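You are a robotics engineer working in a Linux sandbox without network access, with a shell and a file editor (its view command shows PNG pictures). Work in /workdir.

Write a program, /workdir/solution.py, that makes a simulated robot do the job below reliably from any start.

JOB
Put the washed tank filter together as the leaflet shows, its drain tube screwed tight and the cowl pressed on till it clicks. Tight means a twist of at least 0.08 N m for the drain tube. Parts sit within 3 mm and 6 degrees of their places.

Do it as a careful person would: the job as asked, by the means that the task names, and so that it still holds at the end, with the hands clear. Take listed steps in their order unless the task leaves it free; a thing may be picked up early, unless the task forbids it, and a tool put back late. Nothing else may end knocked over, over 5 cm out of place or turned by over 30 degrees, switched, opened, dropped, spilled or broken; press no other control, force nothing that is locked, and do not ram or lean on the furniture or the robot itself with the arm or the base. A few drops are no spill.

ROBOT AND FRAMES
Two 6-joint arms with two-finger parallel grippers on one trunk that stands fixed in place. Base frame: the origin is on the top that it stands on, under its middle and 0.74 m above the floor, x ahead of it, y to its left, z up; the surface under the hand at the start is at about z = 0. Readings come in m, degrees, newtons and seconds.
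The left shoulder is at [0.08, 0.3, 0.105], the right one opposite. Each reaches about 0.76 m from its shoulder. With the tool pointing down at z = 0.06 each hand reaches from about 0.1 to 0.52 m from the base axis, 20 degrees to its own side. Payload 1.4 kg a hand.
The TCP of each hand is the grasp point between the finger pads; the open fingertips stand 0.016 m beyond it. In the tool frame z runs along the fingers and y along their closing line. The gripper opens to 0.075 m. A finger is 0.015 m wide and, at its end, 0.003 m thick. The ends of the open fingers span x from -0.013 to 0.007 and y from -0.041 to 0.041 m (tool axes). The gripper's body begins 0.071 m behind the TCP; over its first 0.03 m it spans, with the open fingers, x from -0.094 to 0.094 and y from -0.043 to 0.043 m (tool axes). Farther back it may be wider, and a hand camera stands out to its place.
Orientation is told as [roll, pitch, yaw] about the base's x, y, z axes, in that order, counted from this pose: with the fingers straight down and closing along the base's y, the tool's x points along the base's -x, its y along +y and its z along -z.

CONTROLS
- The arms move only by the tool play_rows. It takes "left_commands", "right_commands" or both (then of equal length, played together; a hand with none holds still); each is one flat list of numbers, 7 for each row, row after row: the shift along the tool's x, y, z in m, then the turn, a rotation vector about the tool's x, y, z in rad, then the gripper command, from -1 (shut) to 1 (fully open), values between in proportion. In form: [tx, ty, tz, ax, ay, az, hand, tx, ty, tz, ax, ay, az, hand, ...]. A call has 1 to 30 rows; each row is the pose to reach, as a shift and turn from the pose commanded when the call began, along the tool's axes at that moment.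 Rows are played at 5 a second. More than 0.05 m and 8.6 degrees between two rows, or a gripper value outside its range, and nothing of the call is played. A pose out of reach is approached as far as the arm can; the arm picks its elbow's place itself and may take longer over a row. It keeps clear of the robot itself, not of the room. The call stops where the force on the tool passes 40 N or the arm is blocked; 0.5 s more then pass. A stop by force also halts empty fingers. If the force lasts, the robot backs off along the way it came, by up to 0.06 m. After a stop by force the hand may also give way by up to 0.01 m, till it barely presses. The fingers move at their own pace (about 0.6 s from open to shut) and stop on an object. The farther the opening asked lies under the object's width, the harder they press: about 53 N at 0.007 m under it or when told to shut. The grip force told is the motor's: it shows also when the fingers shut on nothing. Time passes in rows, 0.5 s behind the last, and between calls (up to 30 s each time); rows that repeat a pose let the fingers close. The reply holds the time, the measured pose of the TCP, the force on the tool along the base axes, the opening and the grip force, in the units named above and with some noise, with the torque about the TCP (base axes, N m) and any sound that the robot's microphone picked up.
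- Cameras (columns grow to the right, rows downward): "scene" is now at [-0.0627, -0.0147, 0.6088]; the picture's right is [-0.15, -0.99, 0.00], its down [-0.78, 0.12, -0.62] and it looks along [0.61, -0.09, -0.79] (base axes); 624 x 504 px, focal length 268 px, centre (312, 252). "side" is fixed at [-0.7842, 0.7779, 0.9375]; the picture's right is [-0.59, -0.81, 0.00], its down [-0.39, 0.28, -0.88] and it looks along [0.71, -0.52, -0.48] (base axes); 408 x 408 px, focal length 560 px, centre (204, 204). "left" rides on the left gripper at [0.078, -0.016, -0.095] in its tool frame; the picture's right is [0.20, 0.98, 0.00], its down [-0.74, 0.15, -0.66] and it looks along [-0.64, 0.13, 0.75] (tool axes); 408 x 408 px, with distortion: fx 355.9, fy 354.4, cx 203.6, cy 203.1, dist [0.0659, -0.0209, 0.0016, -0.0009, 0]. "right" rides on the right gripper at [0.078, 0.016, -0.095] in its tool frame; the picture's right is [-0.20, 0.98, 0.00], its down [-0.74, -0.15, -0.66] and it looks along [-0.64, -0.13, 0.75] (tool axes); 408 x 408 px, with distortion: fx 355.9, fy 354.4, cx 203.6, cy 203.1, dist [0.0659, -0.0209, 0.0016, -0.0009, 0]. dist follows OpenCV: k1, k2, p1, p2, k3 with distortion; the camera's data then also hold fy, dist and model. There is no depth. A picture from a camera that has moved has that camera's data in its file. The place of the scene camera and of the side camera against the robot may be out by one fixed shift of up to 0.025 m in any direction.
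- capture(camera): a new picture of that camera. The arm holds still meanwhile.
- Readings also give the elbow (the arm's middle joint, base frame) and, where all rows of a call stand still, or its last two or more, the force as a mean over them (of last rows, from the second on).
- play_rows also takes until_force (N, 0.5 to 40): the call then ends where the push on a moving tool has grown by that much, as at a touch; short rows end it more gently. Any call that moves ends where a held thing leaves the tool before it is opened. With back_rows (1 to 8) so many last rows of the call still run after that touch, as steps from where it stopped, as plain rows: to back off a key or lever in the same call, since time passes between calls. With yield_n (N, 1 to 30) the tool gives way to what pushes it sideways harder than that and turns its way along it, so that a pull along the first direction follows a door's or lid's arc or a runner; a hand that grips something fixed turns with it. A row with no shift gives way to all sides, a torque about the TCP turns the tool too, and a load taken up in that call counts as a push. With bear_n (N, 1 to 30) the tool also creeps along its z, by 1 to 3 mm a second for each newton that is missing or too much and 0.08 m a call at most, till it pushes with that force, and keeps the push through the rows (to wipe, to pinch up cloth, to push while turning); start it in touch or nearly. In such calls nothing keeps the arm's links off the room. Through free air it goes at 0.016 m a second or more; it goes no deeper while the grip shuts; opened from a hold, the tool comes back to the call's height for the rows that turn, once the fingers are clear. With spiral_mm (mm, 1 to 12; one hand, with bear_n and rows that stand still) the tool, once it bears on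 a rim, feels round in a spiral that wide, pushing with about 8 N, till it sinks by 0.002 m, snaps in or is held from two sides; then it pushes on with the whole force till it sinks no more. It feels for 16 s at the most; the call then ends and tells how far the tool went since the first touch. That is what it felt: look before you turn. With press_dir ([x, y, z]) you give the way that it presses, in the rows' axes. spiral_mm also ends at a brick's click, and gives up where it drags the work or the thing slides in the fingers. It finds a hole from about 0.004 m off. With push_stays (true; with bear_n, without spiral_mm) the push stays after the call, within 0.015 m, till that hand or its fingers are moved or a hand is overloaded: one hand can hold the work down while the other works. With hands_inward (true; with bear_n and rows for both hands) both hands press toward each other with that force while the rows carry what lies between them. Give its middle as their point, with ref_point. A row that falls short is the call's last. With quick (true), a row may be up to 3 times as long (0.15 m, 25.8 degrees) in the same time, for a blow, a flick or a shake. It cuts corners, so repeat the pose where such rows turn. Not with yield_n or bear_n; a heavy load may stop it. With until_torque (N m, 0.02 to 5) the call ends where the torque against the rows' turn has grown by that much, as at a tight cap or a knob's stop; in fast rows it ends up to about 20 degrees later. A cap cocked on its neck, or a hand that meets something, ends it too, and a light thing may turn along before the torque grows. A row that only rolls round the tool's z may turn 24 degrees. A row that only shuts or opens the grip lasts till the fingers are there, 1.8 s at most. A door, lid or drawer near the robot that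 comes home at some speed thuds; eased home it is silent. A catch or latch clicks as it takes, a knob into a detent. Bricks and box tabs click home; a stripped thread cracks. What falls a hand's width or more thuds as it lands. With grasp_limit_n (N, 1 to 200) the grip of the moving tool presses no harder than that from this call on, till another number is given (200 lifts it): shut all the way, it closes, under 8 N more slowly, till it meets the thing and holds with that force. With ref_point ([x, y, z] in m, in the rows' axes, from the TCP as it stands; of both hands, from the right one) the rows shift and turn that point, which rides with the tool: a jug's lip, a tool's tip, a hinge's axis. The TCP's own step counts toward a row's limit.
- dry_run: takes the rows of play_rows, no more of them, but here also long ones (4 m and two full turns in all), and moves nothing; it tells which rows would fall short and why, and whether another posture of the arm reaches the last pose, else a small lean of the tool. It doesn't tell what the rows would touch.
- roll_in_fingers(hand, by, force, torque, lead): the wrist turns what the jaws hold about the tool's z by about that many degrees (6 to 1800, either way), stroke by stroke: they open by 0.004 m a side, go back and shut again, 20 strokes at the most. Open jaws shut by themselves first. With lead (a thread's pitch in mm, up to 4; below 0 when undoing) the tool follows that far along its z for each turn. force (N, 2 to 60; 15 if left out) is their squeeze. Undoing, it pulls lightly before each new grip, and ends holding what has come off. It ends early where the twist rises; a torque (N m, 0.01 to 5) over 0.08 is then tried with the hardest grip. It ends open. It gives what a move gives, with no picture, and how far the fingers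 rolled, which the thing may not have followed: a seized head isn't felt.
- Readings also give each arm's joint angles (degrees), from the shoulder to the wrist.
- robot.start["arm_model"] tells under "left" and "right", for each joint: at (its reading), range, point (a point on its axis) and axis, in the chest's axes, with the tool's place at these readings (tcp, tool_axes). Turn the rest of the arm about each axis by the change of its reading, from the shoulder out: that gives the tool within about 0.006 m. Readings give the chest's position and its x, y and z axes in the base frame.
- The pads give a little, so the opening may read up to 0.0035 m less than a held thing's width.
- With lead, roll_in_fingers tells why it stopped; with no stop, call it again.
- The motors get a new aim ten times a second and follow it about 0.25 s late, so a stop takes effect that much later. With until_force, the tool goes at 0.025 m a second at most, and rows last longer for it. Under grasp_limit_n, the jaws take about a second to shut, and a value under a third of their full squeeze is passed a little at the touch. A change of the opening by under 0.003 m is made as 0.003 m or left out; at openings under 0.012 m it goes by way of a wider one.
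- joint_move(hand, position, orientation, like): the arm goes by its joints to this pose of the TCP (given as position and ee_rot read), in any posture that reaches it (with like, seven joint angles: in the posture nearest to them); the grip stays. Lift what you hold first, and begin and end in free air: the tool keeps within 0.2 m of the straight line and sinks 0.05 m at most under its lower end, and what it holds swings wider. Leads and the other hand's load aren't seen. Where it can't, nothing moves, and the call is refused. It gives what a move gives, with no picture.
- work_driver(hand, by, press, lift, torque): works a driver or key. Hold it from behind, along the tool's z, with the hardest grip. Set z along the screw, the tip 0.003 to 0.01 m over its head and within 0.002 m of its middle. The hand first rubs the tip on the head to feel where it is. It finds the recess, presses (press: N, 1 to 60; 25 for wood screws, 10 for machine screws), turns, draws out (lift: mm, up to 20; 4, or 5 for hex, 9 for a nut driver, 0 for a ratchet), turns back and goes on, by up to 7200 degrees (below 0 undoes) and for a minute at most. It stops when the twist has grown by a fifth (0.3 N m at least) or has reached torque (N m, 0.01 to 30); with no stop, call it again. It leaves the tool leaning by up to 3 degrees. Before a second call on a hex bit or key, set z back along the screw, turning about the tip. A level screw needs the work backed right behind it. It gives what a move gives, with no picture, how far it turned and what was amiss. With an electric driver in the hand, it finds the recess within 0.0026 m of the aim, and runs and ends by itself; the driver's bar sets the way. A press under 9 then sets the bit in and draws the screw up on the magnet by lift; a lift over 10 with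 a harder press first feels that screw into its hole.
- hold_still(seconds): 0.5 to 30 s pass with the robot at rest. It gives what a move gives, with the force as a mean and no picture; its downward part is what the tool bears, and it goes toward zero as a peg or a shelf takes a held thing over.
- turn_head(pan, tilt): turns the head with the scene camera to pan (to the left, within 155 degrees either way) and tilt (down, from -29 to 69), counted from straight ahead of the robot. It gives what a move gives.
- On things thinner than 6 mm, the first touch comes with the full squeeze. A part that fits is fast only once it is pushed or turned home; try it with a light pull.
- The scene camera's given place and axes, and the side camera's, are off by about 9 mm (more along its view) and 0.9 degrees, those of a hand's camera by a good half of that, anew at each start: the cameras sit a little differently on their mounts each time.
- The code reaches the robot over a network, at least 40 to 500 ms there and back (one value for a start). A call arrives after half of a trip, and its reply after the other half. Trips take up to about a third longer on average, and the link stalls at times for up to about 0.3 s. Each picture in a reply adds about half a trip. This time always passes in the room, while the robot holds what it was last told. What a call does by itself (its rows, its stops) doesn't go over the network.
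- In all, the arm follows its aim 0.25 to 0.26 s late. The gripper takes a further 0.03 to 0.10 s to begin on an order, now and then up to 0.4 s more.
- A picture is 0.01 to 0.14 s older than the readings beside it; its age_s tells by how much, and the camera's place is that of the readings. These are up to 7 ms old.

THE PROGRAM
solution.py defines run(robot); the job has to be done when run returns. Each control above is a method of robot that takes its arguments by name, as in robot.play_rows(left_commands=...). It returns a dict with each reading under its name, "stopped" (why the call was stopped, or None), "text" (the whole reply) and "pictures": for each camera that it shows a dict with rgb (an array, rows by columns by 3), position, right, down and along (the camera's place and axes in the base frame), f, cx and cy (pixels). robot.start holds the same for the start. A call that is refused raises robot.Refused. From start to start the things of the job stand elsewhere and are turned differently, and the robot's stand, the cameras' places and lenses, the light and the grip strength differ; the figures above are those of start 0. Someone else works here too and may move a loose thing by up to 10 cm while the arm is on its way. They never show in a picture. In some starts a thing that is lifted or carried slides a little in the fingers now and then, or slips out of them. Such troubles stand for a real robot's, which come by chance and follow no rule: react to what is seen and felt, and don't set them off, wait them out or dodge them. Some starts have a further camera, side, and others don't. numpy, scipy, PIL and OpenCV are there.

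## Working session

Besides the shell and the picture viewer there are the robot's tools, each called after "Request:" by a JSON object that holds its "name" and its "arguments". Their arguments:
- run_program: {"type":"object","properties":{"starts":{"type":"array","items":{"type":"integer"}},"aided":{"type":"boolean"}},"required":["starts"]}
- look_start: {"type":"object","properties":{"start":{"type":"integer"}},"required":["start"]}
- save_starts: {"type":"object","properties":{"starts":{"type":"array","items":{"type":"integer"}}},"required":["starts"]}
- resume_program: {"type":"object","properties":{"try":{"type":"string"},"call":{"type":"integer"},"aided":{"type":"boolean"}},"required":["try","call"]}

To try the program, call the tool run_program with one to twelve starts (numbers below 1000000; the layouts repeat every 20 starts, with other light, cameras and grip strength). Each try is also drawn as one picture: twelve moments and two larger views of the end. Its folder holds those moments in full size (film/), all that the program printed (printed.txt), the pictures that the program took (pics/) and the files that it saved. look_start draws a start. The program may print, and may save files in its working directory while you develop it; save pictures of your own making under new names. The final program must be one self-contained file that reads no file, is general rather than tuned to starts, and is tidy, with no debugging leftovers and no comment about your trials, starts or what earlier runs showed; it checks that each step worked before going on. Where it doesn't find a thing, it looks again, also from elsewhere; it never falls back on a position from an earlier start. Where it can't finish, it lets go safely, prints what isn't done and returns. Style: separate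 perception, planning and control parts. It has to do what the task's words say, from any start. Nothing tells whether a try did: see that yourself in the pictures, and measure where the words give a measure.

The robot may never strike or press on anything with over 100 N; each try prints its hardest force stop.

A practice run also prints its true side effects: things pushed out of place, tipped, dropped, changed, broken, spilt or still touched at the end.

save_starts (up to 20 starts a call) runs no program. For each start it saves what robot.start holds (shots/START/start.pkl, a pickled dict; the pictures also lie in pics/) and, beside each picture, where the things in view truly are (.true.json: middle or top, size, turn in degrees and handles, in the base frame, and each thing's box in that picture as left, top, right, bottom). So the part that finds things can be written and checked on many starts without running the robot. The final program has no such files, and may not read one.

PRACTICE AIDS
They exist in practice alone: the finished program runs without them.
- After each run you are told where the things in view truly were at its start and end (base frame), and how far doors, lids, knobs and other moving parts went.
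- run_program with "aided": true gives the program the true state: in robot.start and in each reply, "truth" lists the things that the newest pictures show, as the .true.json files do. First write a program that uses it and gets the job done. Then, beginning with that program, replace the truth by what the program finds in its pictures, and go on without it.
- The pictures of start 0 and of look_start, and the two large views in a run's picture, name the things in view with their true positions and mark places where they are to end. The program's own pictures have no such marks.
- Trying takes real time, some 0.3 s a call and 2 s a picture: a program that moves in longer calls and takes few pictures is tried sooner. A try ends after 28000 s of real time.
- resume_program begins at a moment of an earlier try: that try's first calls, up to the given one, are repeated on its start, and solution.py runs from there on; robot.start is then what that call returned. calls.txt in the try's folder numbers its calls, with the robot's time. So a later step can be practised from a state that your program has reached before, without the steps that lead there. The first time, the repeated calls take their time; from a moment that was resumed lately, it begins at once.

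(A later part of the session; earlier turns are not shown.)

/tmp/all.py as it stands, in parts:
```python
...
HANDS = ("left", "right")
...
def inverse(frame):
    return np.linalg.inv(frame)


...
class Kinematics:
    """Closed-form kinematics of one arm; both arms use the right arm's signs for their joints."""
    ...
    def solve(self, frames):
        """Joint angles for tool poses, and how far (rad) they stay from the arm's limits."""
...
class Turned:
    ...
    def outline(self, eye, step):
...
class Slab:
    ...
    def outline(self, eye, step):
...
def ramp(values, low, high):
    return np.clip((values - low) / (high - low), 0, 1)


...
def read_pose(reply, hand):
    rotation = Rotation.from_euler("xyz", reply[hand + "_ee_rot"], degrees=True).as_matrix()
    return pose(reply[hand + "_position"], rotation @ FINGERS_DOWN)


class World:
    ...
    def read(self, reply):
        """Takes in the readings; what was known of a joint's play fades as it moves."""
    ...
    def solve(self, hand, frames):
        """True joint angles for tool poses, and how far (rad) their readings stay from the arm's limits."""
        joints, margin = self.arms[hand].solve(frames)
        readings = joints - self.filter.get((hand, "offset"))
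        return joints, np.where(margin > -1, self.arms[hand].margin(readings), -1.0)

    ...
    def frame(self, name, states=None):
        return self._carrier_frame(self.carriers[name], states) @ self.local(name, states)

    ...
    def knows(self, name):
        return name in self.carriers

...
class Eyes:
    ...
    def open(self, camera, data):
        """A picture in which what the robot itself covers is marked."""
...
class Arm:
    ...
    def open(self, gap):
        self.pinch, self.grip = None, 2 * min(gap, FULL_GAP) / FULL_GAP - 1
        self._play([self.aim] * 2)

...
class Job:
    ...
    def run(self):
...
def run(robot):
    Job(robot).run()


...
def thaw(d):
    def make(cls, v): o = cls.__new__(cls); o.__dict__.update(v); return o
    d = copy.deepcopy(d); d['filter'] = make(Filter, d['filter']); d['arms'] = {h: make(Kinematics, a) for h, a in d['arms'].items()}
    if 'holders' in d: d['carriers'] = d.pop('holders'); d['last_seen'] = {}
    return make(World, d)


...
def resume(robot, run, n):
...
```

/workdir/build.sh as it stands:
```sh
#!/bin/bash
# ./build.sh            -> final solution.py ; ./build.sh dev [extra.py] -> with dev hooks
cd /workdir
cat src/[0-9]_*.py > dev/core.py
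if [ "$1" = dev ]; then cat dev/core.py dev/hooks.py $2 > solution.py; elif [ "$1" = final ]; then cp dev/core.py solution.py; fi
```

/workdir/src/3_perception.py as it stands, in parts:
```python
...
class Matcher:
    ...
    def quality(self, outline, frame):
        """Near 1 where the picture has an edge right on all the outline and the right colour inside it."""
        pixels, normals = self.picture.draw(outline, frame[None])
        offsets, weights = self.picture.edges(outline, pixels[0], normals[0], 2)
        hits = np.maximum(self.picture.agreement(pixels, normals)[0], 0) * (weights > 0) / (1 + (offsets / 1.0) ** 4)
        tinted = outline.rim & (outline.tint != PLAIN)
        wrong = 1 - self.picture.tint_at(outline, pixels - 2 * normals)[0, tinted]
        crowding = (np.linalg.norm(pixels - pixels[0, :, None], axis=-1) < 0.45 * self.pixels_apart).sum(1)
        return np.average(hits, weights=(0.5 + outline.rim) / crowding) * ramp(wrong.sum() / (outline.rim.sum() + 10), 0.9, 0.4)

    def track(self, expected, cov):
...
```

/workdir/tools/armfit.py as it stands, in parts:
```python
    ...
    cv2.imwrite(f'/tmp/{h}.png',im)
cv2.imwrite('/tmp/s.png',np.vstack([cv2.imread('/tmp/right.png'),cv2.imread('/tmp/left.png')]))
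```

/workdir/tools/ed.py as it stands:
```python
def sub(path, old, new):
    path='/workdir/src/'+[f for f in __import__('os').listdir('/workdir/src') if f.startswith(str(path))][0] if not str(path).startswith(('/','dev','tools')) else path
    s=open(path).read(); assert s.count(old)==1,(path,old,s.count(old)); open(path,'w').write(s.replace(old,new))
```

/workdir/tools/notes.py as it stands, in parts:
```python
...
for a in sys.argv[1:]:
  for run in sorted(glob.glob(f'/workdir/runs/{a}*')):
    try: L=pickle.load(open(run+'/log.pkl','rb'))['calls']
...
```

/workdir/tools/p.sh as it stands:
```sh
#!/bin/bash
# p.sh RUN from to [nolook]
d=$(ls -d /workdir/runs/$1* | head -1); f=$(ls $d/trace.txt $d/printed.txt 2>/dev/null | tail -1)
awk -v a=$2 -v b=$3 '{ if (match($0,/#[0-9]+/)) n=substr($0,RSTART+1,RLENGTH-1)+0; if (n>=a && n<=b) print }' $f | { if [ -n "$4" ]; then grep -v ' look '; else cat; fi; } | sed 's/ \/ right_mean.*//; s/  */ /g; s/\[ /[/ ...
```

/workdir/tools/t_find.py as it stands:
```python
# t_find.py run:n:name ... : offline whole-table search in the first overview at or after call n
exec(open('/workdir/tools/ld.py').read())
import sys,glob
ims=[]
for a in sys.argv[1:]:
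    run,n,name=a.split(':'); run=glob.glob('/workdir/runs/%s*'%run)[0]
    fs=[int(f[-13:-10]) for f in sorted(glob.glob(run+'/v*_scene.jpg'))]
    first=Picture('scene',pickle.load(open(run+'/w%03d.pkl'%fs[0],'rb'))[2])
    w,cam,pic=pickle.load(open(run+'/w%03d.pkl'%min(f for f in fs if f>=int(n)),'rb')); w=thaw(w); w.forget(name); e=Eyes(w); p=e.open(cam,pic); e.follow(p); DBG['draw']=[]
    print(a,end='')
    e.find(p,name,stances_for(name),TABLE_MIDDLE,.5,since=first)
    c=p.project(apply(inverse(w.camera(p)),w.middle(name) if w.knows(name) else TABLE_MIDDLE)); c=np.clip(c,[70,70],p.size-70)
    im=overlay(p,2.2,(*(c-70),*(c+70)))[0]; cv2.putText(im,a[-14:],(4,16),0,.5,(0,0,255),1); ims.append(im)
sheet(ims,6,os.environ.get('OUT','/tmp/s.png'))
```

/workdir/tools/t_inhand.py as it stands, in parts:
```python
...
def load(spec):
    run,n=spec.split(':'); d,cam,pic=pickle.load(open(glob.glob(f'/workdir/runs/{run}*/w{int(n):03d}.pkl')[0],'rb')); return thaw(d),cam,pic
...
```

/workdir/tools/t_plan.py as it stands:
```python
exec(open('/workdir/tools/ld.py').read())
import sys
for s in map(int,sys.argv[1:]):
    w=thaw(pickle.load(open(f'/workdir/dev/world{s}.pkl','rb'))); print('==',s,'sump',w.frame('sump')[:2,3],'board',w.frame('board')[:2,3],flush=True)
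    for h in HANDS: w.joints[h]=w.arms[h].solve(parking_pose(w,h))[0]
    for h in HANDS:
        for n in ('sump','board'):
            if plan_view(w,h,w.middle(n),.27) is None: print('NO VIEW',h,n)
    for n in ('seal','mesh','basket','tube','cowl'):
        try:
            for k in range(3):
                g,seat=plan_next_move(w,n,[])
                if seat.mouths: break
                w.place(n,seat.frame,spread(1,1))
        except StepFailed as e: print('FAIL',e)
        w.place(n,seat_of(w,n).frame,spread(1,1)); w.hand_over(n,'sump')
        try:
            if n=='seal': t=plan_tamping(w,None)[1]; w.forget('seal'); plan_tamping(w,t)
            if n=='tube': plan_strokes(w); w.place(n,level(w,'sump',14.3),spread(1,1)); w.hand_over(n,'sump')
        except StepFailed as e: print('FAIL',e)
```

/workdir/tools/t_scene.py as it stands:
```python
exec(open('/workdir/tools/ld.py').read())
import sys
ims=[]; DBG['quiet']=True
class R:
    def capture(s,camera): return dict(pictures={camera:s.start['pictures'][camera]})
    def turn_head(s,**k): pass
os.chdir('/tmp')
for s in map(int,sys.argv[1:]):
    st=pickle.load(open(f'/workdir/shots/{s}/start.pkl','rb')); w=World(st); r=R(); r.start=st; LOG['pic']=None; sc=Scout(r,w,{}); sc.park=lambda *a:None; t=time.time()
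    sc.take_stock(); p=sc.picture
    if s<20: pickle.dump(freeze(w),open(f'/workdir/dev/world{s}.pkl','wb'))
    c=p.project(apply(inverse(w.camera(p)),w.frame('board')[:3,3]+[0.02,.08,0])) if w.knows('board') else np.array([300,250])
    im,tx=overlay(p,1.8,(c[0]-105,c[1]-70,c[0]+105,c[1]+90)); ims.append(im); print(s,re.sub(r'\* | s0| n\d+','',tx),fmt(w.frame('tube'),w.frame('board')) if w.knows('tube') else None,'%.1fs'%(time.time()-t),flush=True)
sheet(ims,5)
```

```bash
cd /workdir && export OPENBLAS_NUM_THREADS=1 OMP_NUM_THREADS=1; (timeout 560 python3 -u tools/t_scene.py $(seq 20 39) > /tmp/sc_b.txt 2>&1 &) ; timeout 560 python3 -u tools/t_scene.py $(seq 0 19) > /tmp/sc_a.txt 2>&1; while pgrep -f t_scene.py >/dev/null; do sleep 2; done; cat /tmp/sc_a.txt /tmp/sc_b.txt | sed 's/ | / /g; s/  */ /g; s/ axis.*\] / /' | cut -c1-130
cat > /tmp/cmp.py <<'E'
exec(open('/workdir/tools/ld.py').read())
for s in range(20):
    a,b=[thaw(pickle.load(open(f'{d}/world{s}.pkl','rb'))) for d in ('/tmp/worlds_old','/workdir/dev')]
    d={n:np.linalg.norm((inverse(a.frame('board'))@a.frame(n)-inverse(b.frame('board'))@b.frame(n))[:3,3])*1e3 for n in a.carriers if b.knows(n)}
    if len(d)<7 or max(d.values())>3: print(s,{k:round(v,1) for k,v in d.items()})
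E
python3 /tmp/cmp.py
```

```text
 #0 look scene corr None: 
0 boardq0.76 sumpq0.62 sealq0.95 basketq0.83 cowlq0.87 meshq0.60 tubeq0.62 [56.58 62.59 8.2 ] 3.7s
 #0 look scene corr None: 
1 boardq0.80 sumpq0.61 sealq0.96 basketq0.81 cowlq0.82 meshq0.55 tubeq0.78 [35.76 -6.41 17.87] 4.8s
 #0 look scene corr None: 
2 boardq0.75 sumpq0.68 sealq0.96 basketq0.83 cowlq0.88 meshq0.57 tubeq0.66 [57.55 62.04 8.2 ] 3.7s
 #0 look scene corr None: 
3 boardq0.74 sumpq0.58 sealq0.94 basketq0.77 cowlq0.84 meshq0.46 tubeq0.54 [57.21 62. 8.19] 3.5s
 #0 look scene corr None: 
4 boardq0.76 sumpq0.60 sealq0.94 basketq0.80 cowlq0.84 meshq0.49 tubeq0.55 [57.19 62.1 8.2 ] 3.8s
 #0 look scene corr None: 
5 boardq0.75 sumpq0.63 sealq0.94 basketq0.83 cowlq0.86 meshq0.48 tubeq0.65 [56.98 61.99 8.2 ] 3.8s
 #0 look scene corr None: 
6 boardq0.75 sumpq0.64 sealq0.92 basketq0.83 cowlq0.86 meshq0.53 tubeq0.59 [62.94 62. 8.21] 3.9s
 #0 look scene corr None: 
7 boardq0.80 sumpq0.64 sealq0.94 basketq0.82 cowlq0.85 meshq0.55 tubeq0.75 [110.65 -12. 17.82] 6.2s
 #0 look scene corr None: 
8 boardq0.73 sumpq0.59 sealq0.92 basketq0.79 cowlq0.78 meshq0.49 tubeq0.64 [55.68 63. 8.19] 3.6s
 #0 look scene corr None: 
9 boardq0.76 sumpq0.64 sealq0.94 basketq0.84 cowlq0.81 meshq0.62 tubeq0.53 [62.37 62.98 8.21] 3.5s
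 #0 look scene corr None: 
10 boardq0.68 sumpq0.65 sealq0.94 basketq0.81 cowlq0.86 meshq0.55 tubeq0.60 [57.28 62.61 8.21] 3.5s
 #0 look scene corr None: 
11 boardq0.76 sumpq0.63 sealq0.95 basketq0.81 cowlq0.86 meshq0.48 tubeq0.61 [57.17 62.36 8.21] 3.6s
 #0 look scene corr None: 
12 boardq0.77 sumpq0.67 sealq0.92 basketq0.81 cowlq0.80 meshq0.46 tubeq0.75 [ 8.5 124.62 17.81] 5.5s
 #0 look scene corr None: 
13 boardq0.76 sumpq0.61 sealq0.89 basketq0.81 cowlq0.85 meshq0.54 tubeq0.79 [ 0.96 79.6 18.51] 5.6s
 #0 look scene corr None: 
14 boardq0.74 sumpq0.65 sealq0.96 basketq0.85 cowlq0.86 meshq0.54 tubeq0.68 [57.68 62.25 8.21] 3.4s
 #0 look scene corr None: 
15 boardq0.72 sumpq0.70 sealq0.96 basketq0.83 cowlq0.88 meshq0.60 tubeq0.66 [57.11 62.11 8.2 ] 3.8s
 #0 look scene corr None: 
16 boardq0.78 sumpq0.59 sealq0.90 basketq0.84 cowlq0.72 meshq0.42 tubeq0.62 [-3.38 47.31 18.22] 5.6s
 #0 look scene corr None: 
17 boardq0.77 sumpq0.63 sealq0.96 basketq0.83 cowlq0.85 meshq0.55 tubeq0.65 [57.22 61.86 8.2 ] 3.8s
 #0 look scene corr None: 
18 boardq0.80 sumpq0.71 sealq0.96 basketq0.86 cowlq0.84 meshq0.60 tubeq0.79 [64.55 10.18 18.75] 5.8s
 #0 look scene corr None: 
19 boardq0.79 sumpq0.68 sealq0.94 basketq0.83 cowlq0.70 meshq0.49 tubeq0.71 [ -9.47 135.95 18.59] 5.8s
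 #0 look scene corr None: 
20 boardq0.76 sumpq0.63 sealq0.92 basketq0.84 cowlq0.84 meshq0.57 tubeq0.61 [60.94 61.95 8.19] 3.5s
 #0 look scene corr None: 
21 boardq0.80 sumpq0.64 sealq0.92 basketq0.81 cowlq0.73 meshq0.55 tubeq0.78 [36.36 -6.76 17.63] 5.1s
 #0 look scene corr None: 
22 boardq0.77 sumpq0.63 sealq0.94 basketq0.80 cowlq0.85 meshq0.49 tubeq0.65 [57.78 62.37 8.21] 3.5s
 #0 look scene corr None: 
23 boardq0.78 sumpq0.65 sealq0.95 basketq0.87 cowlq0.85 meshq0.56 tubeq0.58 [57.96 62.1 8.2 ] 3.6s
 #0 look scene corr None: 
24 boardq0.76 sumpq0.58 sealq0.91 basketq0.82 cowlq0.83 meshq0.47 tubeq0.48 [63.1 62.02 8.2 ] 3.6s
 #0 look scene corr None: 
25 boardq0.74 sumpq0.67 sealq0.91 basketq0.82 cowlq0.86 meshq0.56 tubeq0.67 [57.64 62.01 8.21] 3.7s
 #0 look scene corr None: 
26 boardq0.75 sumpq0.69 sealq0.95 basketq0.86 cowlq0.85 meshq0.60 tubeq0.66 [57.27 62.42 8.2 ] 3.5s
 #0 look scene corr None: 
27 boardq0.78 sumpq0.62 sealq0.93 basketq0.85 cowlq0.84 meshq0.51 tubeq0.74 [111.34 -11.42 18.06] 5.7s
 #0 look scene corr None: 
28 boardq0.75 sumpq0.63 sealq0.94 basketq0.86 cowlq0.82 meshq0.58 tubeq0.63 [56.71 62.07 8.21] 3.8s
 #0 look scene corr None: 
29 boardq0.77 sumpq0.68 sealq0.95 basketq0.84 cowlq0.83 meshq0.54 tubeq0.60 [57.32 61.95 8.21] 3.9s
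 #0 look scene corr None: 
30 boardq0.68 sumpq0.64 sealq0.89 basketq0.74 cowlq0.86 meshq0.53 tubeq0.61 [61.7 62.27 8.2 ] 3.5s
 #0 look scene corr None: 
31 boardq0.74 sumpq0.61 sealq0.87 basketq0.78 cowlq0.84 meshq0.45 tubeq0.56 [61.9 62.08 8.21] 3.6s
 #0 look scene corr None: 
32 boardq0.71 sumpq0.65 sealq0.91 basketq0.84 cowlq0.76 meshq0.51 tubeq0.67 [ 8.13 125.37 18.98] 5.4s
 #0 look scene corr None: 
33 boardq0.81 sumpq0.66 sealq0.94 basketq0.87 cowlq0.86 meshq0.52 tubeq0.81 [ 1.31 80.09 18.2 ] 5.5s
 #0 look scene corr None: 
34 boardq0.70 sumpq0.61 sealq0.96 basketq0.84 cowlq0.86 meshq0.53 tubeq0.67 [58.29 61.94 8.2 ] 3.3s
 #0 look scene corr None: 
35 boardq0.69 sumpq0.61 sealq0.96 basketq0.82 cowlq0.87 meshq0.62 tubeq0.64 [57.22 61.91 8.2 ] 3.5s
 #0 look scene corr None: 
36 boardq0.83 sumpq0.68 sealq0.95 basketq0.83 cowlq0.79 meshq0.59 tubeq0.71 [-4.08 46.56 18.24] 5.8s
 #0 look scene corr None: 
37 boardq0.77 sumpq0.71 sealq0.96 basketq0.86 cowlq0.86 meshq0.60 tubeq0.68 [57.93 61.92 8.21] 3.9s
 #0 look scene corr None: 
38 boardq0.77 sumpq0.64 sealq0.92 basketq0.87 cowlq0.86 meshq0.57 tubeq0.80 [64.49 10.12 18.37] 5.5s
 #0 look scene corr None: 
39 boardq0.80 sumpq0.59 sealq0.91 basketq0.81 cowlq0.74 meshq0.49 tubeq0.75 [ -8.91 135.7 18.07] 5.8s
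6 {'board': np.float64(0.0), 'sump': np.float64(0.1), 'seal': np.float64(0.2), 'basket': np.float64(0.3), 'cowl': np.float64(0.2), 'mesh': np.float64(0.2), 'tube': np.float64(4.5)}
11 {'board': np.float64(0.0), 'sump': np.float64(0.1), 'seal': np.float64(0.2), 'basket': np.float64(0.2), 'cowl': np.float64(0.2), 'mesh': np.float64(0.2), 'tube': np.float64(6.8)}
```

```bash
cd /workdir && python3 - <<'E'
exec(open('/workdir/tools/ed.py').read())
sub(3, '''        crowding = (np.linalg.norm(pixels - pixels[0, :, None], axis=-1) < 0.45 * self.pixels_apart).sum(1)
        return np.average(hits, weights=(0.5 + outline.rim) / crowding) * ramp(wrong.sum() / (outline.rim.sum() + 10), 0.9, 0.4)
''', '''        neighbours = (np.linalg.norm(pixels - pixels[0, :, None], axis=-1) < 0.4 * self.pixels_apart).sum(1) - 1
        edged = np.average(hits, weights=(0.5 + outline.rim) / np.maximum(neighbours, 1))
        return edged * ramp(wrong.sum() / (outline.rim.sum() + 10), 0.9, 0.4)
''')
E
./build.sh; export OPENBLAS_NUM_THREADS=1 OMP_NUM_THREADS=1; (OUT=/tmp/s1.png timeout 560 python3 -u tools/t_find.py $(grep mesh /tmp/drops.txt | grep -v -e start73 -e start81) 030_start78:186:basket > /tmp/f1.txt 2>&1 &) ; timeout 560 python3 -u tools/t_scene.py $(seq 0 19) 24 31 2>&1 | grep -v look | sed 's/ | / /g; s/  */ /g' | awk '{printf "%s %s %s; ", $1,$7,$8} END {print ""}'; timeout 300 python3 -u tools/t_plan.py 1 7 12 13 16 18 19 | grep -E 'tube|FAIL|NO V' | cut -c1-150; while pgrep -f t_find.py >/dev/null; do sleep 2; done
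```

```text
0 meshq0.59 tubeq0.60; 1 meshq0.57 tubeq0.76; 2 meshq0.56 tubeq0.66; 3 meshq0.45 tubeq0.53; 4 meshq0.48 tubeq0.55; 5 meshq0.48 tubeq0.62; 6 meshq0.52 tubeq0.57; 7 meshq0.53 tubeq0.71; 8 meshq0.48 tubeq0.59; 9 meshq0.61 tubeq0.52; 10 meshq0.54 tubeq0.60; 11 meshq0.47 tubeq0.60; 12 meshq0.45 tubeq0.69; 13 meshq0.52 tubeq0.75; 14 meshq0.55 tubeq0.69; 15 meshq0.60 tubeq0.64; 16 meshq0.42 tubeq0.60; 17 meshq0.54 tubeq0.63; 18 meshq0.60 tubeq0.75; 19 meshq0.48 tubeq0.69; 24 meshq0.46 tubeq0.45; 31 meshq0.43 tubeq0.55; 
GRASP tube lying right cost 5.3 tilt 90 h 110 q [ 86.  20. 102.  44.  12. -31.] home 0.4s
GRASP tube lying right cost 9.6 tilt 60 h 106 q [ 56.  22. 109.  33.  25. -90.] home 0.4s
GRASP tube lying left cost 13.6 tilt 90 h 30 q [-51.  31.  87.  57.  -4.  24.] REST [180.   329.14  10.17] axis [-0.   -1.    0.05] 11.1s
GRASP tube lying left cost 1.6 tilt 60 h 106 q [-63.   6. 134.  62. -18.  21.] home 0.4s
GRASP tube lying right cost 4.0 tilt 80 h 109 q [ 24.  28.  94.  47. -12.  67.] home 0.4s
GRASP tube lying right cost 4.2 tilt 90 h 110 q [28. 31. 86. 48. -5. 58.] home 0.4s
GRASP tube lying right cost 4.2 tilt 80 h 109 q [ 63.  22. 102.  43.  12. -67.] home 0.4s
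GRASP tube lying left cost 9.2 tilt 90 h 55 q [-50.  37.  77.  60.  -4.  22.] REST [131.11 108.89  10.17] axis [ 0.71 -0.71  0.05] 5.7s
GRASP tube lying left cost 3.0 tilt 80 h 109 q [-55.  26.  97.  62.   9.  -8.] home 0.7s
```

View /tmp/s1.png

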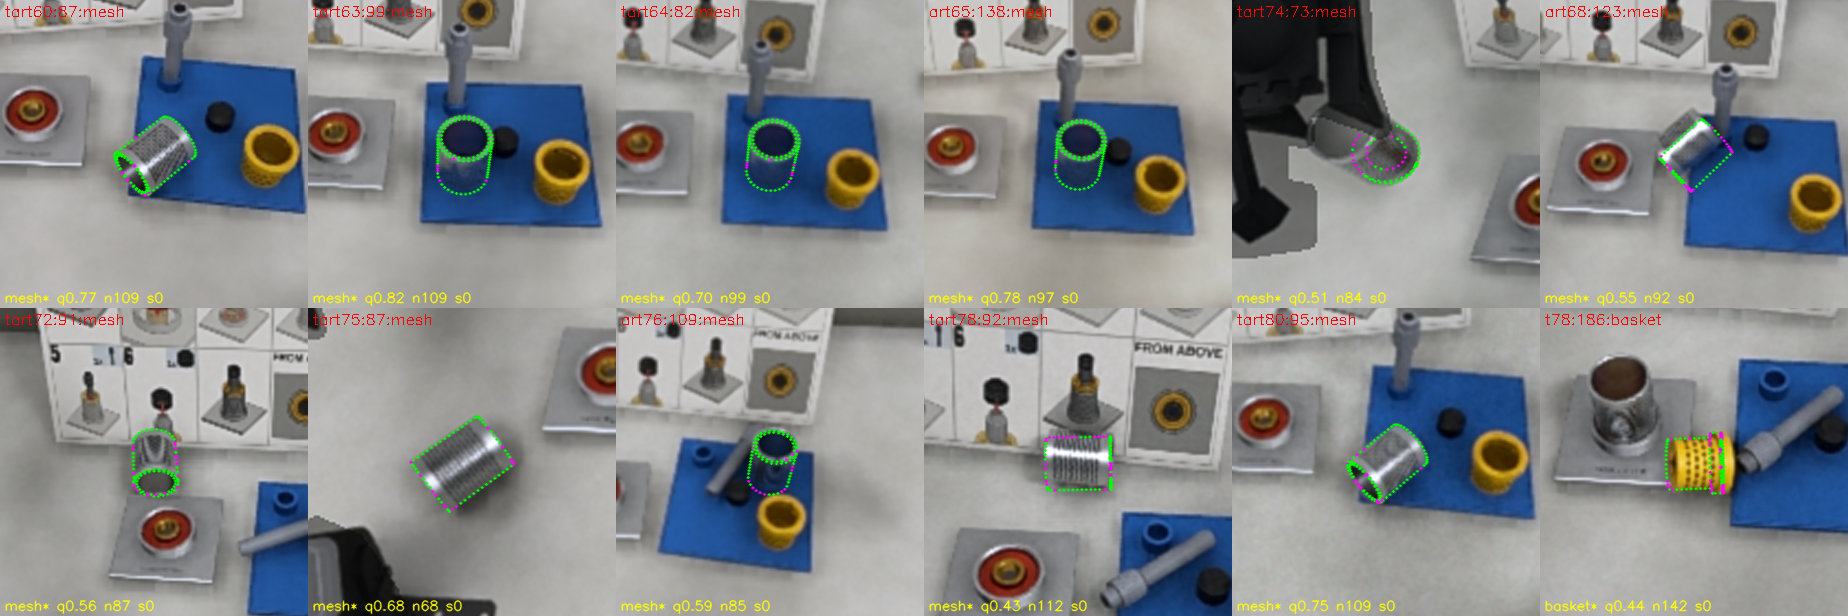

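```bash
cd /workdir && export OPENBLAS_NUM_THREADS=1 OMP_NUM_THREADS=1; cp dev/core.py /tmp/core_new.py; cat /tmp/src_before031/[0-9]_*.py > dev/core.py; timeout 300 python3 -u tools/t_plan.py 1 7 12 13 16 18 19 | grep -E 'tube|FAIL|NO V' | cut -c1-150;  python3 -u tools/t_scene.py 23 24 31 36 2>&1 | grep -v look | sed 's/ | / /g; s/  */ /g' | cut -c1-100; ./build.sh;  python3 -u tools/t_scene.py 23 24 31 36 2>&1 | grep -v look | sed 's/ | / /g; s/  */ /g' | cut -c1-100
```

```text
GRASP tube lying right cost 5.3 tilt 90 h 110 q [ 86.  20. 102.  44.  12. -31.] home 0.4s
GRASP tube lying right cost 9.6 tilt 60 h 106 q [ 56.  22. 109.  33.  25. -90.] home 0.3s
GRASP tube lying left cost 13.6 tilt 90 h 30 q [-51.  31.  87.  57.  -4.  24.] REST [180.   329.14  10.17] axis [-0.   -1.    0.05] 9.7s
GRASP tube lying left cost 1.6 tilt 60 h 106 q [-63.   6. 134.  62. -18.  21.] home 0.3s
GRASP tube lying right cost 4.0 tilt 80 h 109 q [ 24.  28.  94.  47. -12.  67.] home 0.4s
GRASP tube lying right cost 4.2 tilt 90 h 110 q [28. 31. 86. 48. -5. 58.] home 0.4s
GRASP tube lying right cost 4.2 tilt 80 h 109 q [ 63.  22. 102.  43.  12. -67.] home 0.4s
GRASP tube lying left cost 9.2 tilt 90 h 55 q [-50.  37.  77.  60.  -4.  22.] REST [131.11 108.89  10.17] axis [ 0.71 -0.71  0.05] 4.8s
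GRASP tube lying left cost 3.0 tilt 80 h 109 q [-55.  26.  97.  62.   9.  -8.] home 0.6s
23 boardq0.77 sumpq0.66 sealq0.94 basketq0.87 cowlq0.85 meshq0.54 tubeq0.57 [57.96 62.1 8.2 ] axis [
24 boardq0.74 sumpq0.59 sealq0.90 basketq0.83 cowlq0.84 meshq0.46 tubeq0.45 [63.13 62.03 8.2 ] axis 
31 boardq0.73 sumpq0.61 sealq0.88 basketq0.80 cowlq0.85 meshq0.44 tubeq0.55 [61.95 62.09 8.21] axis 
36 boardq0.82 sumpq0.69 sealq0.95 basketq0.85 cowlq0.76 meshq0.57 tubeq0.63 [ 4.14 42.83 18.07] axis
23 boardq0.77 sumpq0.66 sealq0.94 basketq0.87 cowlq0.85 meshq0.54 tubeq0.57 [57.96 62.1 8.2 ] axis [
24 boardq0.74 sumpq0.59 sealq0.90 basketq0.83 cowlq0.84 meshq0.46 tubeq0.45 [63.13 62.03 8.2 ] axis 
31 boardq0.73 sumpq0.61 sealq0.88 basketq0.80 cowlq0.85 meshq0.43 tubeq0.55 [61.9 62.08 8.21] axis [
36 boardq0.82 sumpq0.69 sealq0.95 basketq0.85 cowlq0.76 meshq0.57 tubeq0.69 [-4.08 46.56 18.24] axis
```

```bash
cd /workdir && cat > dev/res.py <<'E'
# dev only: goes on from whichever listed checkpoint matches robot.start
def _run(robot):
    import glob
    def miss(c):
        w = pickle.load(open(glob.glob('/workdir/runs/%s*/ck%03d.pkl' % c)[0], 'rb'))[0]
        return sum(np.abs(Kinematics.solve(thaw(w).arms[h], read_pose(robot.start, h))[0] - w['joints'][h]).sum() for h in HANDS)
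    c = min(CANDIDATES, key=miss); print('resuming', c, miss(c))
    job = resume(robot, *c); job.scout.take_stock = job.recover; job.run()
E
for a in 68:123 71:351 72:91 75:265 77:120 79:359; do s=${a%:*}; echo "$s $(ls runs/030_start$s/ck*.pkl | sed 's/.*ck//; s/.pkl//' | awk -v n=${a#*:} '$1+0>=n' | head -1) $(grep -m1 -E "== #(${a#*:}|$((${a#*:}+1))) " runs/030_start$s/trace.txt)"; done; tail -3 runs/030_start68/calls.txt; ls runs/030_start68 | grep -v -E '^(v|w|ck)[0-9]'
```

```text
68 123 == #123 put mesh  (317s)
71 352 == #352 recover   (1124s)
72 091 == #91 put mesh  (267s)
75 265 == #265 put tube  (874s)
77 120 == #120 put basket  (294s)
79 360 == #360 recover   (1106s)
197 440.3 s play_rows
198 442.8 s play_rows
199 445.3 s play_rows
calls.txt
film
film.png
log.pkl
pics
printed.txt
solution.py
trace.txt
```

```bash
cd /workdir && for s in 68 72 75 77; do grep -E "== #[0-9]+ recover" runs/030_start$s/trace.txt | head -5 | tr '\n' ' '; echo; done
```

```text
== #27 recover   (75s) == #127 recover   (333s) 
== #95 recover   (283s) == #106 recover   (347s) == #115 recover   (424s) == #124 recover   (478s) == #133 recover   (555s) 
== #27 recover   (75s) == #88 recover   (236s) == #99 recover   (286s) == #171 recover   (642s) == #269 recover   (884s) 
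== #124 recover   (306s) 
```

```bash
cd /workdir && (echo "CANDIDATES = [('030_start68',127),('030_start71',352),('030_start72',95),('030_start75',269),('030_start77',124),('030_start79',360)]"; cat dev/res.py) > /tmp/res.py && ./build.sh dev /tmp/res.py && python3 -c "import ast;ast.parse(open('solution.py').read())"
```

```text
(no output)
```

Request:
{"name": "resume_program", "arguments": {"try": "030_start68", "call": 127}}

```text
start 68: the program ran to its end; ended at 905 s after 307 calls; force stops 0; side effects: none; picture: runs/031_start68/film.png
truly, at the start (base frame, m): 
truly, at the end (base frame, m): 
#149 Setback: no hand can take the mesh where it is and bring it to its place
#396 == #396 nip -> 0.25
#434 The tank filter is together.
#434 == end #434 looks 99  1127s
basket [1.0, -0.7, 52.0] cowl [1.4, -0.3, 140.7] tube [-0.5, 0.3, 14.3] mesh [0.9, -0.7, 23.3]
```

Request:
{"name": "resume_program", "arguments": {"try": "030_start72", "call": 95}}

```text
start 72: the program ran to its end; ended at 831 s after 302 calls; force stops 0; side effects: none; picture: runs/032_start72/film.png
truly, at the start (base frame, m): 
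truly, at the end (base frame, m): 
#346 == #346 nip -> 0.11000000000000001
#361 == #361 nip -> 0.27999999999999997
#397 The tank filter is together.
#397 == end #397 looks 94  1074s
basket [-1.2, 0.8, 52.0] cowl [1.5, -0.3, 140.5] tube [-0.2, 0.1, 16.3] mesh [0.8, 0.4, 22.5]
```

Request:
{"name": "resume_program", "arguments": {"try": "030_start77", "call": 124}}

```text
start 77: the program ran to its end; ended at 552 s after 218 calls; force stops 0; side effects: none; picture: runs/033_start77/film.png
truly, at the start (base frame, m): 
truly, at the end (base frame, m): 
#282 == #282 nip -> 0.12
#298 == #298 nip -> 0.25
#342 The tank filter is together.
#342 == end #342 looks 65  710s
cowl [0.9, 0.3, 140.6] mesh [-0.5, -0.9, 23.5] tube [-1.0, 0.4, 16.2] basket [0.6, -0.0, 52.1]
```

Request:
{"name": "resume_program", "arguments": {"try": "030_start75", "call": 269}}

```text
start 75: the program ran to its end; ended at 1023 s after 180 calls; force stops 0; side effects: none; picture: runs/034_start75/film.png
truly, at the start (base frame, m): 
truly, at the end (base frame, m): 
#413 == #413 nip -> 0.23
#449 The tank filter is together.
#449 == end #449 looks 52  1027s
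basket [0.8, 0.5, 52.3] cowl [1.4, -0.1, 140.9] mesh [0.9, 0.6, 23.5] tube [-0.0, -0.0, 14.9]
```

Request:
{"name": "resume_program", "arguments": {"try": "030_start79", "call": 360}}

```text
start 79: the program ran to its end; ended at 892 s after 118 calls; force stops 0; side effects: none; picture: runs/035_start79/film.png
truly, at the start (base frame, m): 
truly, at the end (base frame, m): 
#402 Setback: the cowl is not where it was
#478 The tank filter is together.
#478 == end #478 looks 44  1045s
basket [-1.7, 2.4, 51.0] mesh [-0.7, 2.4, 21.0] tube [-3.2, 0.0, 12.3] cowl [0.4, 3.1, 141.8]
```

View /workdir/runs/035_start79/film.png

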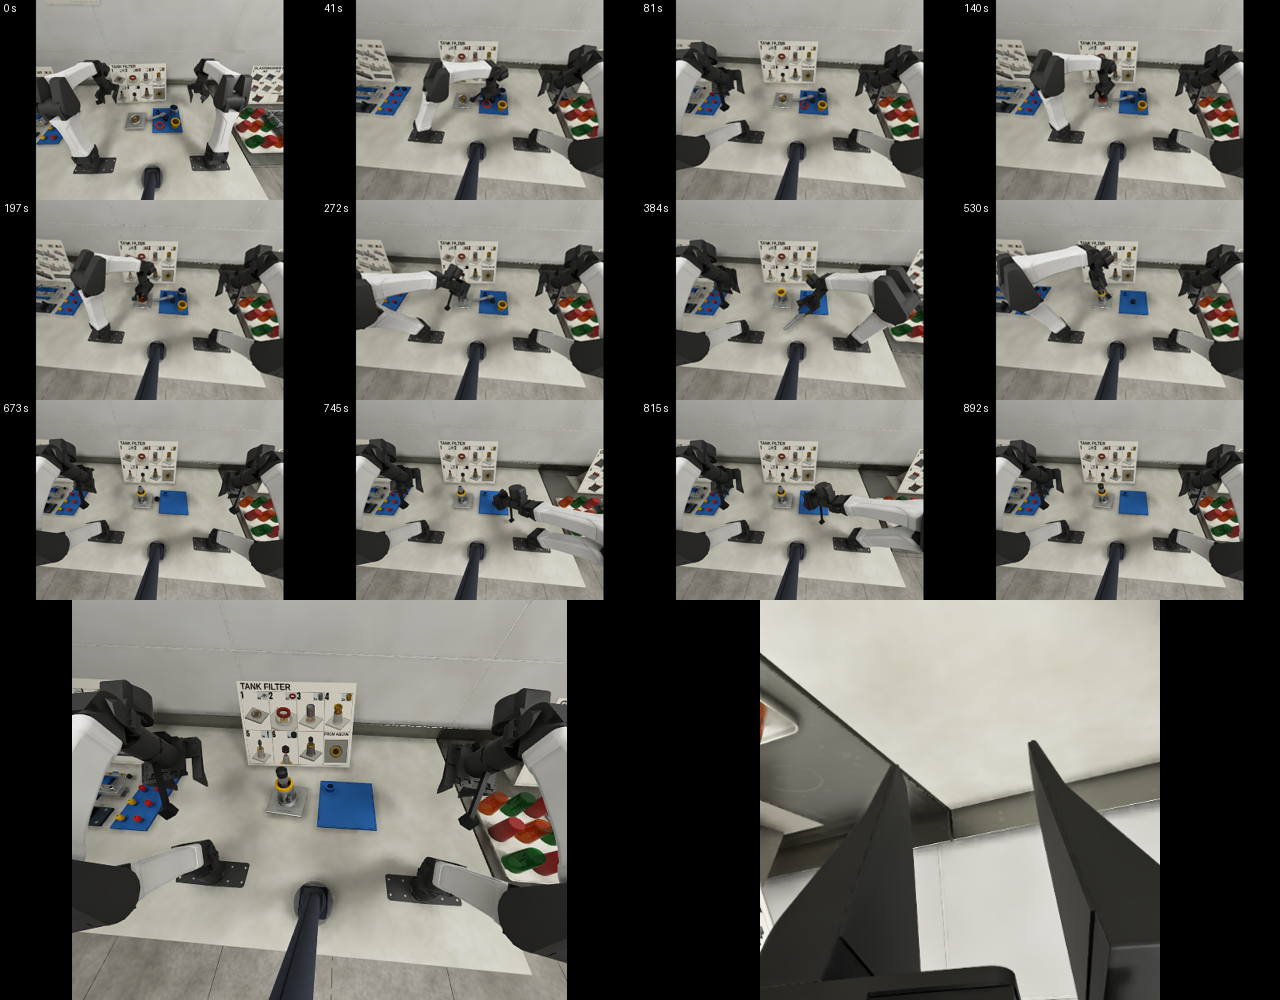

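```bash
cd /workdir && W=175 tools/p.sh 035_start79 360 478 | grep -E 'GRASP|Setback|find|==|HEARD|look' | cut -c1-170 | head -90
```

```text
== #360 recover (734s)
 #364 look scene corr None: board q0.80 n123 s0 | basket q0.72 n80 s0 | sump q0.59 n131 s0 | tube!(0.44) q0.58 n60 s1 | mesh q0.51 n46 s0
 #367 look left corr [-0. -0.19 0.83]: basket q0.85 n145 s0 | board q0.84 n65 s3 | sump q0.60 n180 s0 | tube q0.63 n99 s17 | mesh!(0.61) q0.74 n79 s1
== #367 locate cowl (745s)
 #369 look scene corr None: board q0.80 n123 s0 | basket q0.74 n80 s0 | sump q0.58 n130 s0 | tube q0.56 n60 s1 | mesh q0.51 n48 s1
 #369 find cowl up,ly,le,st,pe,in in scene span 0.50 -> q0.69 [353.07 21.45 -0.] axis [-0.02 -0.01] (4.9s)
 #372 look left corr [-0.9 -0.25 1.48]: basket q0.75 n70 s0 | board q0.84 n108 s3 | sump q0.53 n140 s1 | cowl q0.57 n90 s3 | mesh q0.52 n51 s0 | tube q0.64 n18 s2
 #372 find cowl up,ly,le,st,pe,in in left span 0.04 -> q0.82 [349.18 22.24 25.98] axis [0. -0. -1.] (0.8s)
 #374 look left corr [-1.18 -1.49 0.32]: board q0.76 n90 s7 | sump q0.49 n136 s3 | cowl q0.80 n97 s3 | basket q0.53 n22 s0 | mesh q0.42 n19 s0
== #374 fit cowl (766s)
 #375 look scene corr None: board q0.96 n59 s0 | basket q0.79 n58 s0 | sump q0.50 n118 s0 | tube q0.53 n60 s0 | mesh q0.54 n36 s0
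GRASP cowl inverted right cost 16.2 tilt 145 h 16 q [30. 42. 83. 60. -35. 82.] REST [290.81 -109.19 40.2] axis [0.71 0.71 0.] 13.7s
 #380 look right corr [4.82 -0.72 5.02]: board q0.82 n135 s12 | cowl!(0.38) q0.88 n123 s1 | sump q0.69 n37 s1
 #382 look right corr [0.2 -0.34 0.8]: board q0.84 n108 s1 | cowl q0.77 n145 s0 | sump q0.66 n41 s2
 #388 look right corr [-0.37 -1.6 -0.14]: board!(0.53) q0.81 n72 s0 | cowl q0.73 n122 s0 | sump q0.77 n48 s5
 #390 look right corr [0.57 0.11 0.25]: board q0.79 n63 s5 | cowl q0.78 n113 s3 | sump q0.97 n42 s2
 #392 look right corr [-0.32 0.1 0.27]: board q0.75 n89 s0 | cowl q0.83 n111 s0 | sump q0.64 n107 s1
== #392 put cowl (821s)
 #394 look scene corr None: basket q0.74 n80 s0 | board q0.78 n93 s0 | sump q0.55 n131 s0 | tube q0.55 n60 s0 | mesh q0.50 n48 s0
 #395 look right corr [-4.16 -2.02 -5.84]: board q0.85 n162 s12 | basket q0.61 n31 s8 | cowl q0.75 n131 s2 | sump q0.60 n109 s4 | tube!(0.20) q0.87 n52 s3 | mesh q0.41 n3
 #399 look right corr [-0.72 -0.52 -1.28]: board q0.84 n132 s4 | basket q0.61 n33 s1 | cowl!(0.18) q0.69 n130 s2 | sump q0.51 n81 s2 | tube q0.84 n43 s0 | mesh q0.34 n32 
 #402 find cowl ly in right span 0.13 -> q0.00 (0.6s)
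 #402 look right corr [0.19 0.25 0.83]: board q0.78 n92 s1 | basket!(0.60) q0.79 n41 s2 | sump q0.51 n131 s1 | cowl q0.07 n90 s1 | mesh!(0.31) q0.56 n49 s2 | tube q0.76 n
Setback: the cowl is not where it was
== #402 recover (848s)
 #408 find cowl ly in scene span 0.13 -> q0.78 [322.87 -72.09 24.91] axis [-1. 0.05 -0.] (0.5s)
 #408 look scene corr None: board q0.83 n123 s0 | basket!(0.68) q0.81 n78 s1 | sump q0.55 n131 s0 | tube!(0.22) q0.58 n60 s2 | cowl q0.00 n53 s0 | mesh q0.41 n43 s0 | cow
 #410 look left corr [0.65 0.8 -0.31]: basket q0.84 n148 s3 | board q0.94 n65 s1 | sump q0.59 n181 s5 | tube q0.66 n97 s13 | mesh q0.60 n61 s1
== #410 locate cowl (864s)
 #413 find cowl ly in right span 0.13 -> q0.00 (0.5s)
 #413 look right corr [0.14 -0.18 1.64]: board q0.83 n163 s2 | cowl q0.24 n99 s1 | sump q0.32 n27 s0
 #413 find cowl up,ly,le,st,pe,in in right span 0.04 -> q0.81 [313.78 -72.23 34.13] axis [-0. 0. -1.] (0.9s)
 #415 look right corr [-0.69 0.78 0.08]: board q0.79 n151 s2 | sump q0.43 n141 s0 | cowl q0.82 n121 s1 | mesh q0.44 n28 s1
== #415 fit cowl (876s)
 #416 look scene corr None: basket q0.76 n80 s0 | board q0.96 n58 s0 | sump q0.58 n130 s0 | tube q0.54 n60 s0 | mesh q0.51 n34 s0 | cowl q0.85 n24 s0
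GRASP cowl inverted right cost 13.1 tilt 145 h 16 q [64. 31. 100. 63. 32. -66.] REST [270.81 -49.19 40.2] axis [0.71 0.71 0.] 4.9s
 #419 look right corr [0.26 -0.93 -2.11]: board q0.83 n133 s5 | cowl q0.80 n128 s1
 #421 look right corr [0.89 -1.04 -0.52]: board q0.85 n96 s4 | cowl q0.85 n114 s2
 #424 look right corr [-0.47 0.57 0.03]: cowl q0.72 n124 s2 | board q0.86 n56 s1
 #426 look right corr [0.25 -0.24 0.01]: board q0.87 n57 s6 | cowl q0.77 n93 s0
 #428 look right corr [0.09 0.01 -0.22]: board q0.85 n156 s1 | cowl q0.89 n108 s3
== #428 put cowl (903s)
 #431 look scene corr None: basket q0.78 n80 s0 | board q0.95 n44 s0 | sump q0.59 n130 s0 | tube q0.56 n60 s1 | mesh q0.43 n34 s0
 #432 look right corr [-1.71 -1.05 -1.41]: board q0.73 n178 s6 | basket!(0.58) q0.83 n55 s3 | sump!(0.34) q0.57 n188 s6 | cowl q0.73 n122 s1 | mesh q0.59 n63 s2 | tube q0
 #436 look right corr [0.23 -0.69 -0.7]: board q0.67 n203 s3 | sump q0.49 n171 s1 | basket q0.82 n36 s2 | cowl!(0.11) q0.71 n120 s2 | mesh q0.59 n45 s3 | tube q0.01 n18 s
 #439 look right corr [-0.11 0.17 0.4]: board q0.73 n136 s1 | sump q0.55 n156 s0 | cowl q0.77 n131 s20 | basket q0.86 n32 s0 | mesh q0.64 n36 s0 | tube q0.09 n18 s0
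 #440 look scene corr None: basket q0.72 n79 s2 | board q0.76 n80 s0 | sump q0.51 n128 s1 | tube q0.57 n60 s0 | mesh q0.51 n40 s0 | cowl q0.70 n23 s0
GRASP cowl lying right cost 3.4 tilt 90 h 10 q [49. 25. 95. 60. -0. 4.] home 0.4s
 #443 look right corr [0.64 0.54 0.91]: board q0.98 n71 s2 | cowl q0.69 n149 s6 | sump q0.74 n42 s1
 #445 look right corr [0.43 0.55 -0.09]: board q0.98 n70 s1 | cowl q0.73 n183 s1 | sump q0.92 n33 s0
 #450 look right corr [-0.1 -0.13 -0.22]: board q0.98 n68 s0 | cowl q0.75 n200 s1 | sump q0.91 n26 s0
 #452 look right corr [0.17 -0.19 -0.03]: board q0.98 n65 s3 | cowl q0.73 n139 s0 | sump q0.76 n25 s0
 #454 look right corr [0.33 0.09 0.19]: board q0.95 n60 s1 | cowl q0.73 n139 s0 | sump q0.66 n43 s1
== #454 put cowl (953s)
 #457 look scene corr None: board q0.96 n35 s0 | basket q0.70 n35 s0 | sump q0.48 n83 s0 | mesh q0.68 n20 s0
 #458 look right corr [-3.06 2.11 -2.67]: cowl q0.74 n138 s0 | tube q0.68 n74 s8
== #458 enter cowl (964s)
 #460 look right corr [1.32 -0.57 -2.52]: tube q0.62 n139 s6 | cowl q0.69 n100 s0 | basket q0.79 n34 s15
 #461 look right corr [0.09 0.23 -0.11]: tube q0.62 n137 s4 | basket q0.89 n34 s3 | cowl q0.69 n100 s0
 #463 look right corr [-0.04 0.64 -0.13]: basket q0.80 n99 s3 | tube q0.69 n103 s8 | cowl q0.84 n69 s0
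 #467 look right corr [-0.02 0.72 0.16]: basket q0.78 n125 s2 | tube!(0.79) q0.92 n94 s3 | cowl q0.98 n63 s0 | mesh q0.91 n42 s3
 #468 play_rows {} -> STOP stopped in row 16 (right hand): the arm was blocked; the commanded pose is now the measured one | HEARD snap
 #470 look right corr [1.62 -0.56 -0.74]: basket q0.86 n138 s3 | tube q0.92 n75 s1 | cowl q0.97 n45 s4 | mesh q0.93 n60 s3
 #471 play_rows {} -> STOP stopped in row 15 (right hand): the arm was blocked; the commanded pose is now the measured one | HEARD None
 #473 look right corr [-2.6 3.64 -0.03]: basket q0.74 n162 s18 | tube q0.93 n64 s1 | mesh q0.89 n66 s3 | cowl q0.97 n46 s1
 #476 look right corr [-1.61 1.63 -1.62]: basket q0.75 n106 s9 | cowl q0.94 n85 s2 | mesh q0.83 n76 s1 | tube q0.88 n72 s2
== #476 leave (1041s)
== end #478 looks 44 1045s
```

```bash
cd /workdir && cat > tools/ends.py <<'E'
# ends.py RUN... : last hand view and last film frame of each try -> /tmp/s.png
import cv2,numpy as np,sys,glob,os
ims=[]
for a in sys.argv[1:]:
  for r in sorted(glob.glob(f'/workdir/runs/{a}*')):
    hs=sorted([f for f in glob.glob(r+'/pics/*.png') if f.endswith(('left.png','right.png'))],key=lambda f:int(os.path.basename(f).split('_')[0]))
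    h=cv2.resize(cv2.imread(hs[-1]),(290,290),interpolation=cv2.INTER_AREA)[::-1,::-1]
    s=cv2.imread(sorted(glob.glob(r+'/film/*.png'))[-1]); H,W=s.shape[:2]; s=cv2.resize(s[int(.17*H):int(.65*H),int(W/2-.26*H):int(W/2+.22*H)],(290,290),interpolation=cv2.INTER_CUBIC)
    im=np.ascontiguousarray(np.hstack([s,h])); cv2.putText(im,r.split('/')[-1],(4,284),0,.55,(0,0,255),2); ims.append(im)
while len(ims)%3: ims.append(ims[0]*0)
cv2.imwrite('/tmp/s.png',np.vstack([np.hstack(ims[i:i+3]) for i in range(0,len(ims),3)]))
E
python3 tools/ends.py 031 032 033 034 035; W=200 tools/p.sh 035_start79 466 476 | grep -E 'pressed|on sump' | cut -c1-190; W=150 tools/p.sh 031_start68 127 175 | grep -E 'GRASP|Setback|find' | cut -c1-150
```

```text
 basket on sump [-1.84 2.32 50.97] axis [0.99 0.4] 
 cowl on sump [0.67 3.17 143.7] axis [-1.51 -2.42] in hand [10.4 0.09 9.07] axis [-1. -0.01 0.01]
 mesh on sump [-0.48 2.52 20.92] axis [0.55 0.26] 
 tube on sump [-3.01 0.77 12.61] axis [1.12 0.42] 
 pressed: tip [2.93 10.2 152.68] F [1.42, 5.76, 21.45] [-2.1, -4.6, 2.8] T [-0.08, 0.03, 0.01] lag [0. 0. 0. 0. 0. 0.]
 pressed: tip [3.14 10.06 153.33] F [0.52, -0.45, -2.49] [0.0, -1.1, -2.4] T [0.14, -0.08, 0.0] lag [-0.02 0.23 0.09 -0.43 -0.12 0.03]
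 basket on sump [-1.59 2.5 51.02] axis [0.87 0.33] 
 cowl on sump [1. 3.59 142.] axis [-1.47 -1.62] in hand [9.7 0.14 8.48] axis [-1. -0.01 0.08]
 mesh on sump [-0.53 2.53 20.96] axis [0.53 0.18] 
 tube on sump [-3.1 0.44 12.41] axis [1.18 0.62] 
 pressed: tip [4.21 -1.43 153.83] F None [1.7, -2.2, 4.5] T [-0.22, 0.11, 0.09] lag [0. 0. 0. 0. 0. 0.]
 pressed: tip [7.34 4.89 152.33] F [1.69, -0.49, -2.53] [1.9, 0.0, -1.6] T [0.12, -0.13, -0.05] lag [-0.08 -1.38 1.66 -0.39 0.15 0.33]
 basket on sump [-1.49 2.57 51.04] axis [0.8 0.28] 
 cowl on sump [0.93 3.26 141.83] axis [-1.25 -1.62] in hand [9.43 0.1 8.71] axis [-0.99 -0.01 0.11]
 mesh on sump [-0.55 2.52 20.97] axis [0.53 0.15] 
 tube on sump [-3.15 0.32 12.25] axis [1.17 0.66] 
 basket on sump [-1.47 2.56 51.03] axis [0.78 0.3] 
 cowl on sump [0.78 3.19 141.8] axis [0.31 -0.17] 
 mesh on sump [-0.57 2.47 20.98] axis [0.54 0.15] 
 tube on sump [-3.18 0.2 12.26] axis [1.15 0.69] 
 #133 find mesh up,ly,le,st,pe,in in scene span 0.50 -> q0.41 [290.24 121.75 24.7] axis [-8.7 -4.28] (7.7s)
 #135 find mesh up in left span 0.13 -> q0.00 (0.2s)
 #135 find mesh up,ly,le,st,pe,in in left span 0.04 -> q0.00 (1.5s)
 #137 find mesh up,ly,le,st,pe,in in scene span 0.50 -> q0.49 [359.29 42.31 60.16] axis [-0.56 -0.68 -0.47] (7.0s)
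 #139 find mesh in in left span 0.13 -> q0.00 (0.2s)
 #139 find mesh up,ly,le,st,pe,in in left span 0.04 -> q0.00 (1.3s)
 #141 find mesh up,ly,le,st,pe,in in scene span 0.50 -> q0.00 (6.4s)
 #142 find mesh up,ly,le,st,pe,in in scene span 0.13 -> q0.00 (8.4s)
 #144 find mesh up,ly,le,st,pe,in in left span 0.20 -> q0.97 [523.66 180.37 73.15] axis [-0.57 0.02 -0.82] (17.2s)
 #146 find mesh up,ly,le,st,pe,in in left span 0.04 -> q0.61 [524.12 148.17 72.35] axis [-0.66 0.03 -0.75] (0.9s)
Setback: no hand can take the mesh where it is and bring it to its place
 #155 find mesh up,ly,le,st,pe,in in left span 0.04 -> q0.00 (0.8s)
 #157 find mesh up,ly,le,st,pe,in in scene span 0.50 -> q0.48 [319.21 -13.24 31.42] axis [0.22 0.71 0.66] (7.6s)
 #159 find mesh ly in left span 0.13 -> q0.00 (1.0s)
 #159 find mesh up,ly,le,st,pe,in in left span 0.04 -> q0.51 [363.74 -2.15 57.09] axis [-0.5 0.72 -0.48] (1.3s)
GRASP mesh inverted right cost 7.5 tilt 125 h 34 q [53. 23. 94. 47. -3. -80.] REST [155.25 15.25 29.] axis [0.71 0.71 0.] 6.0s
```

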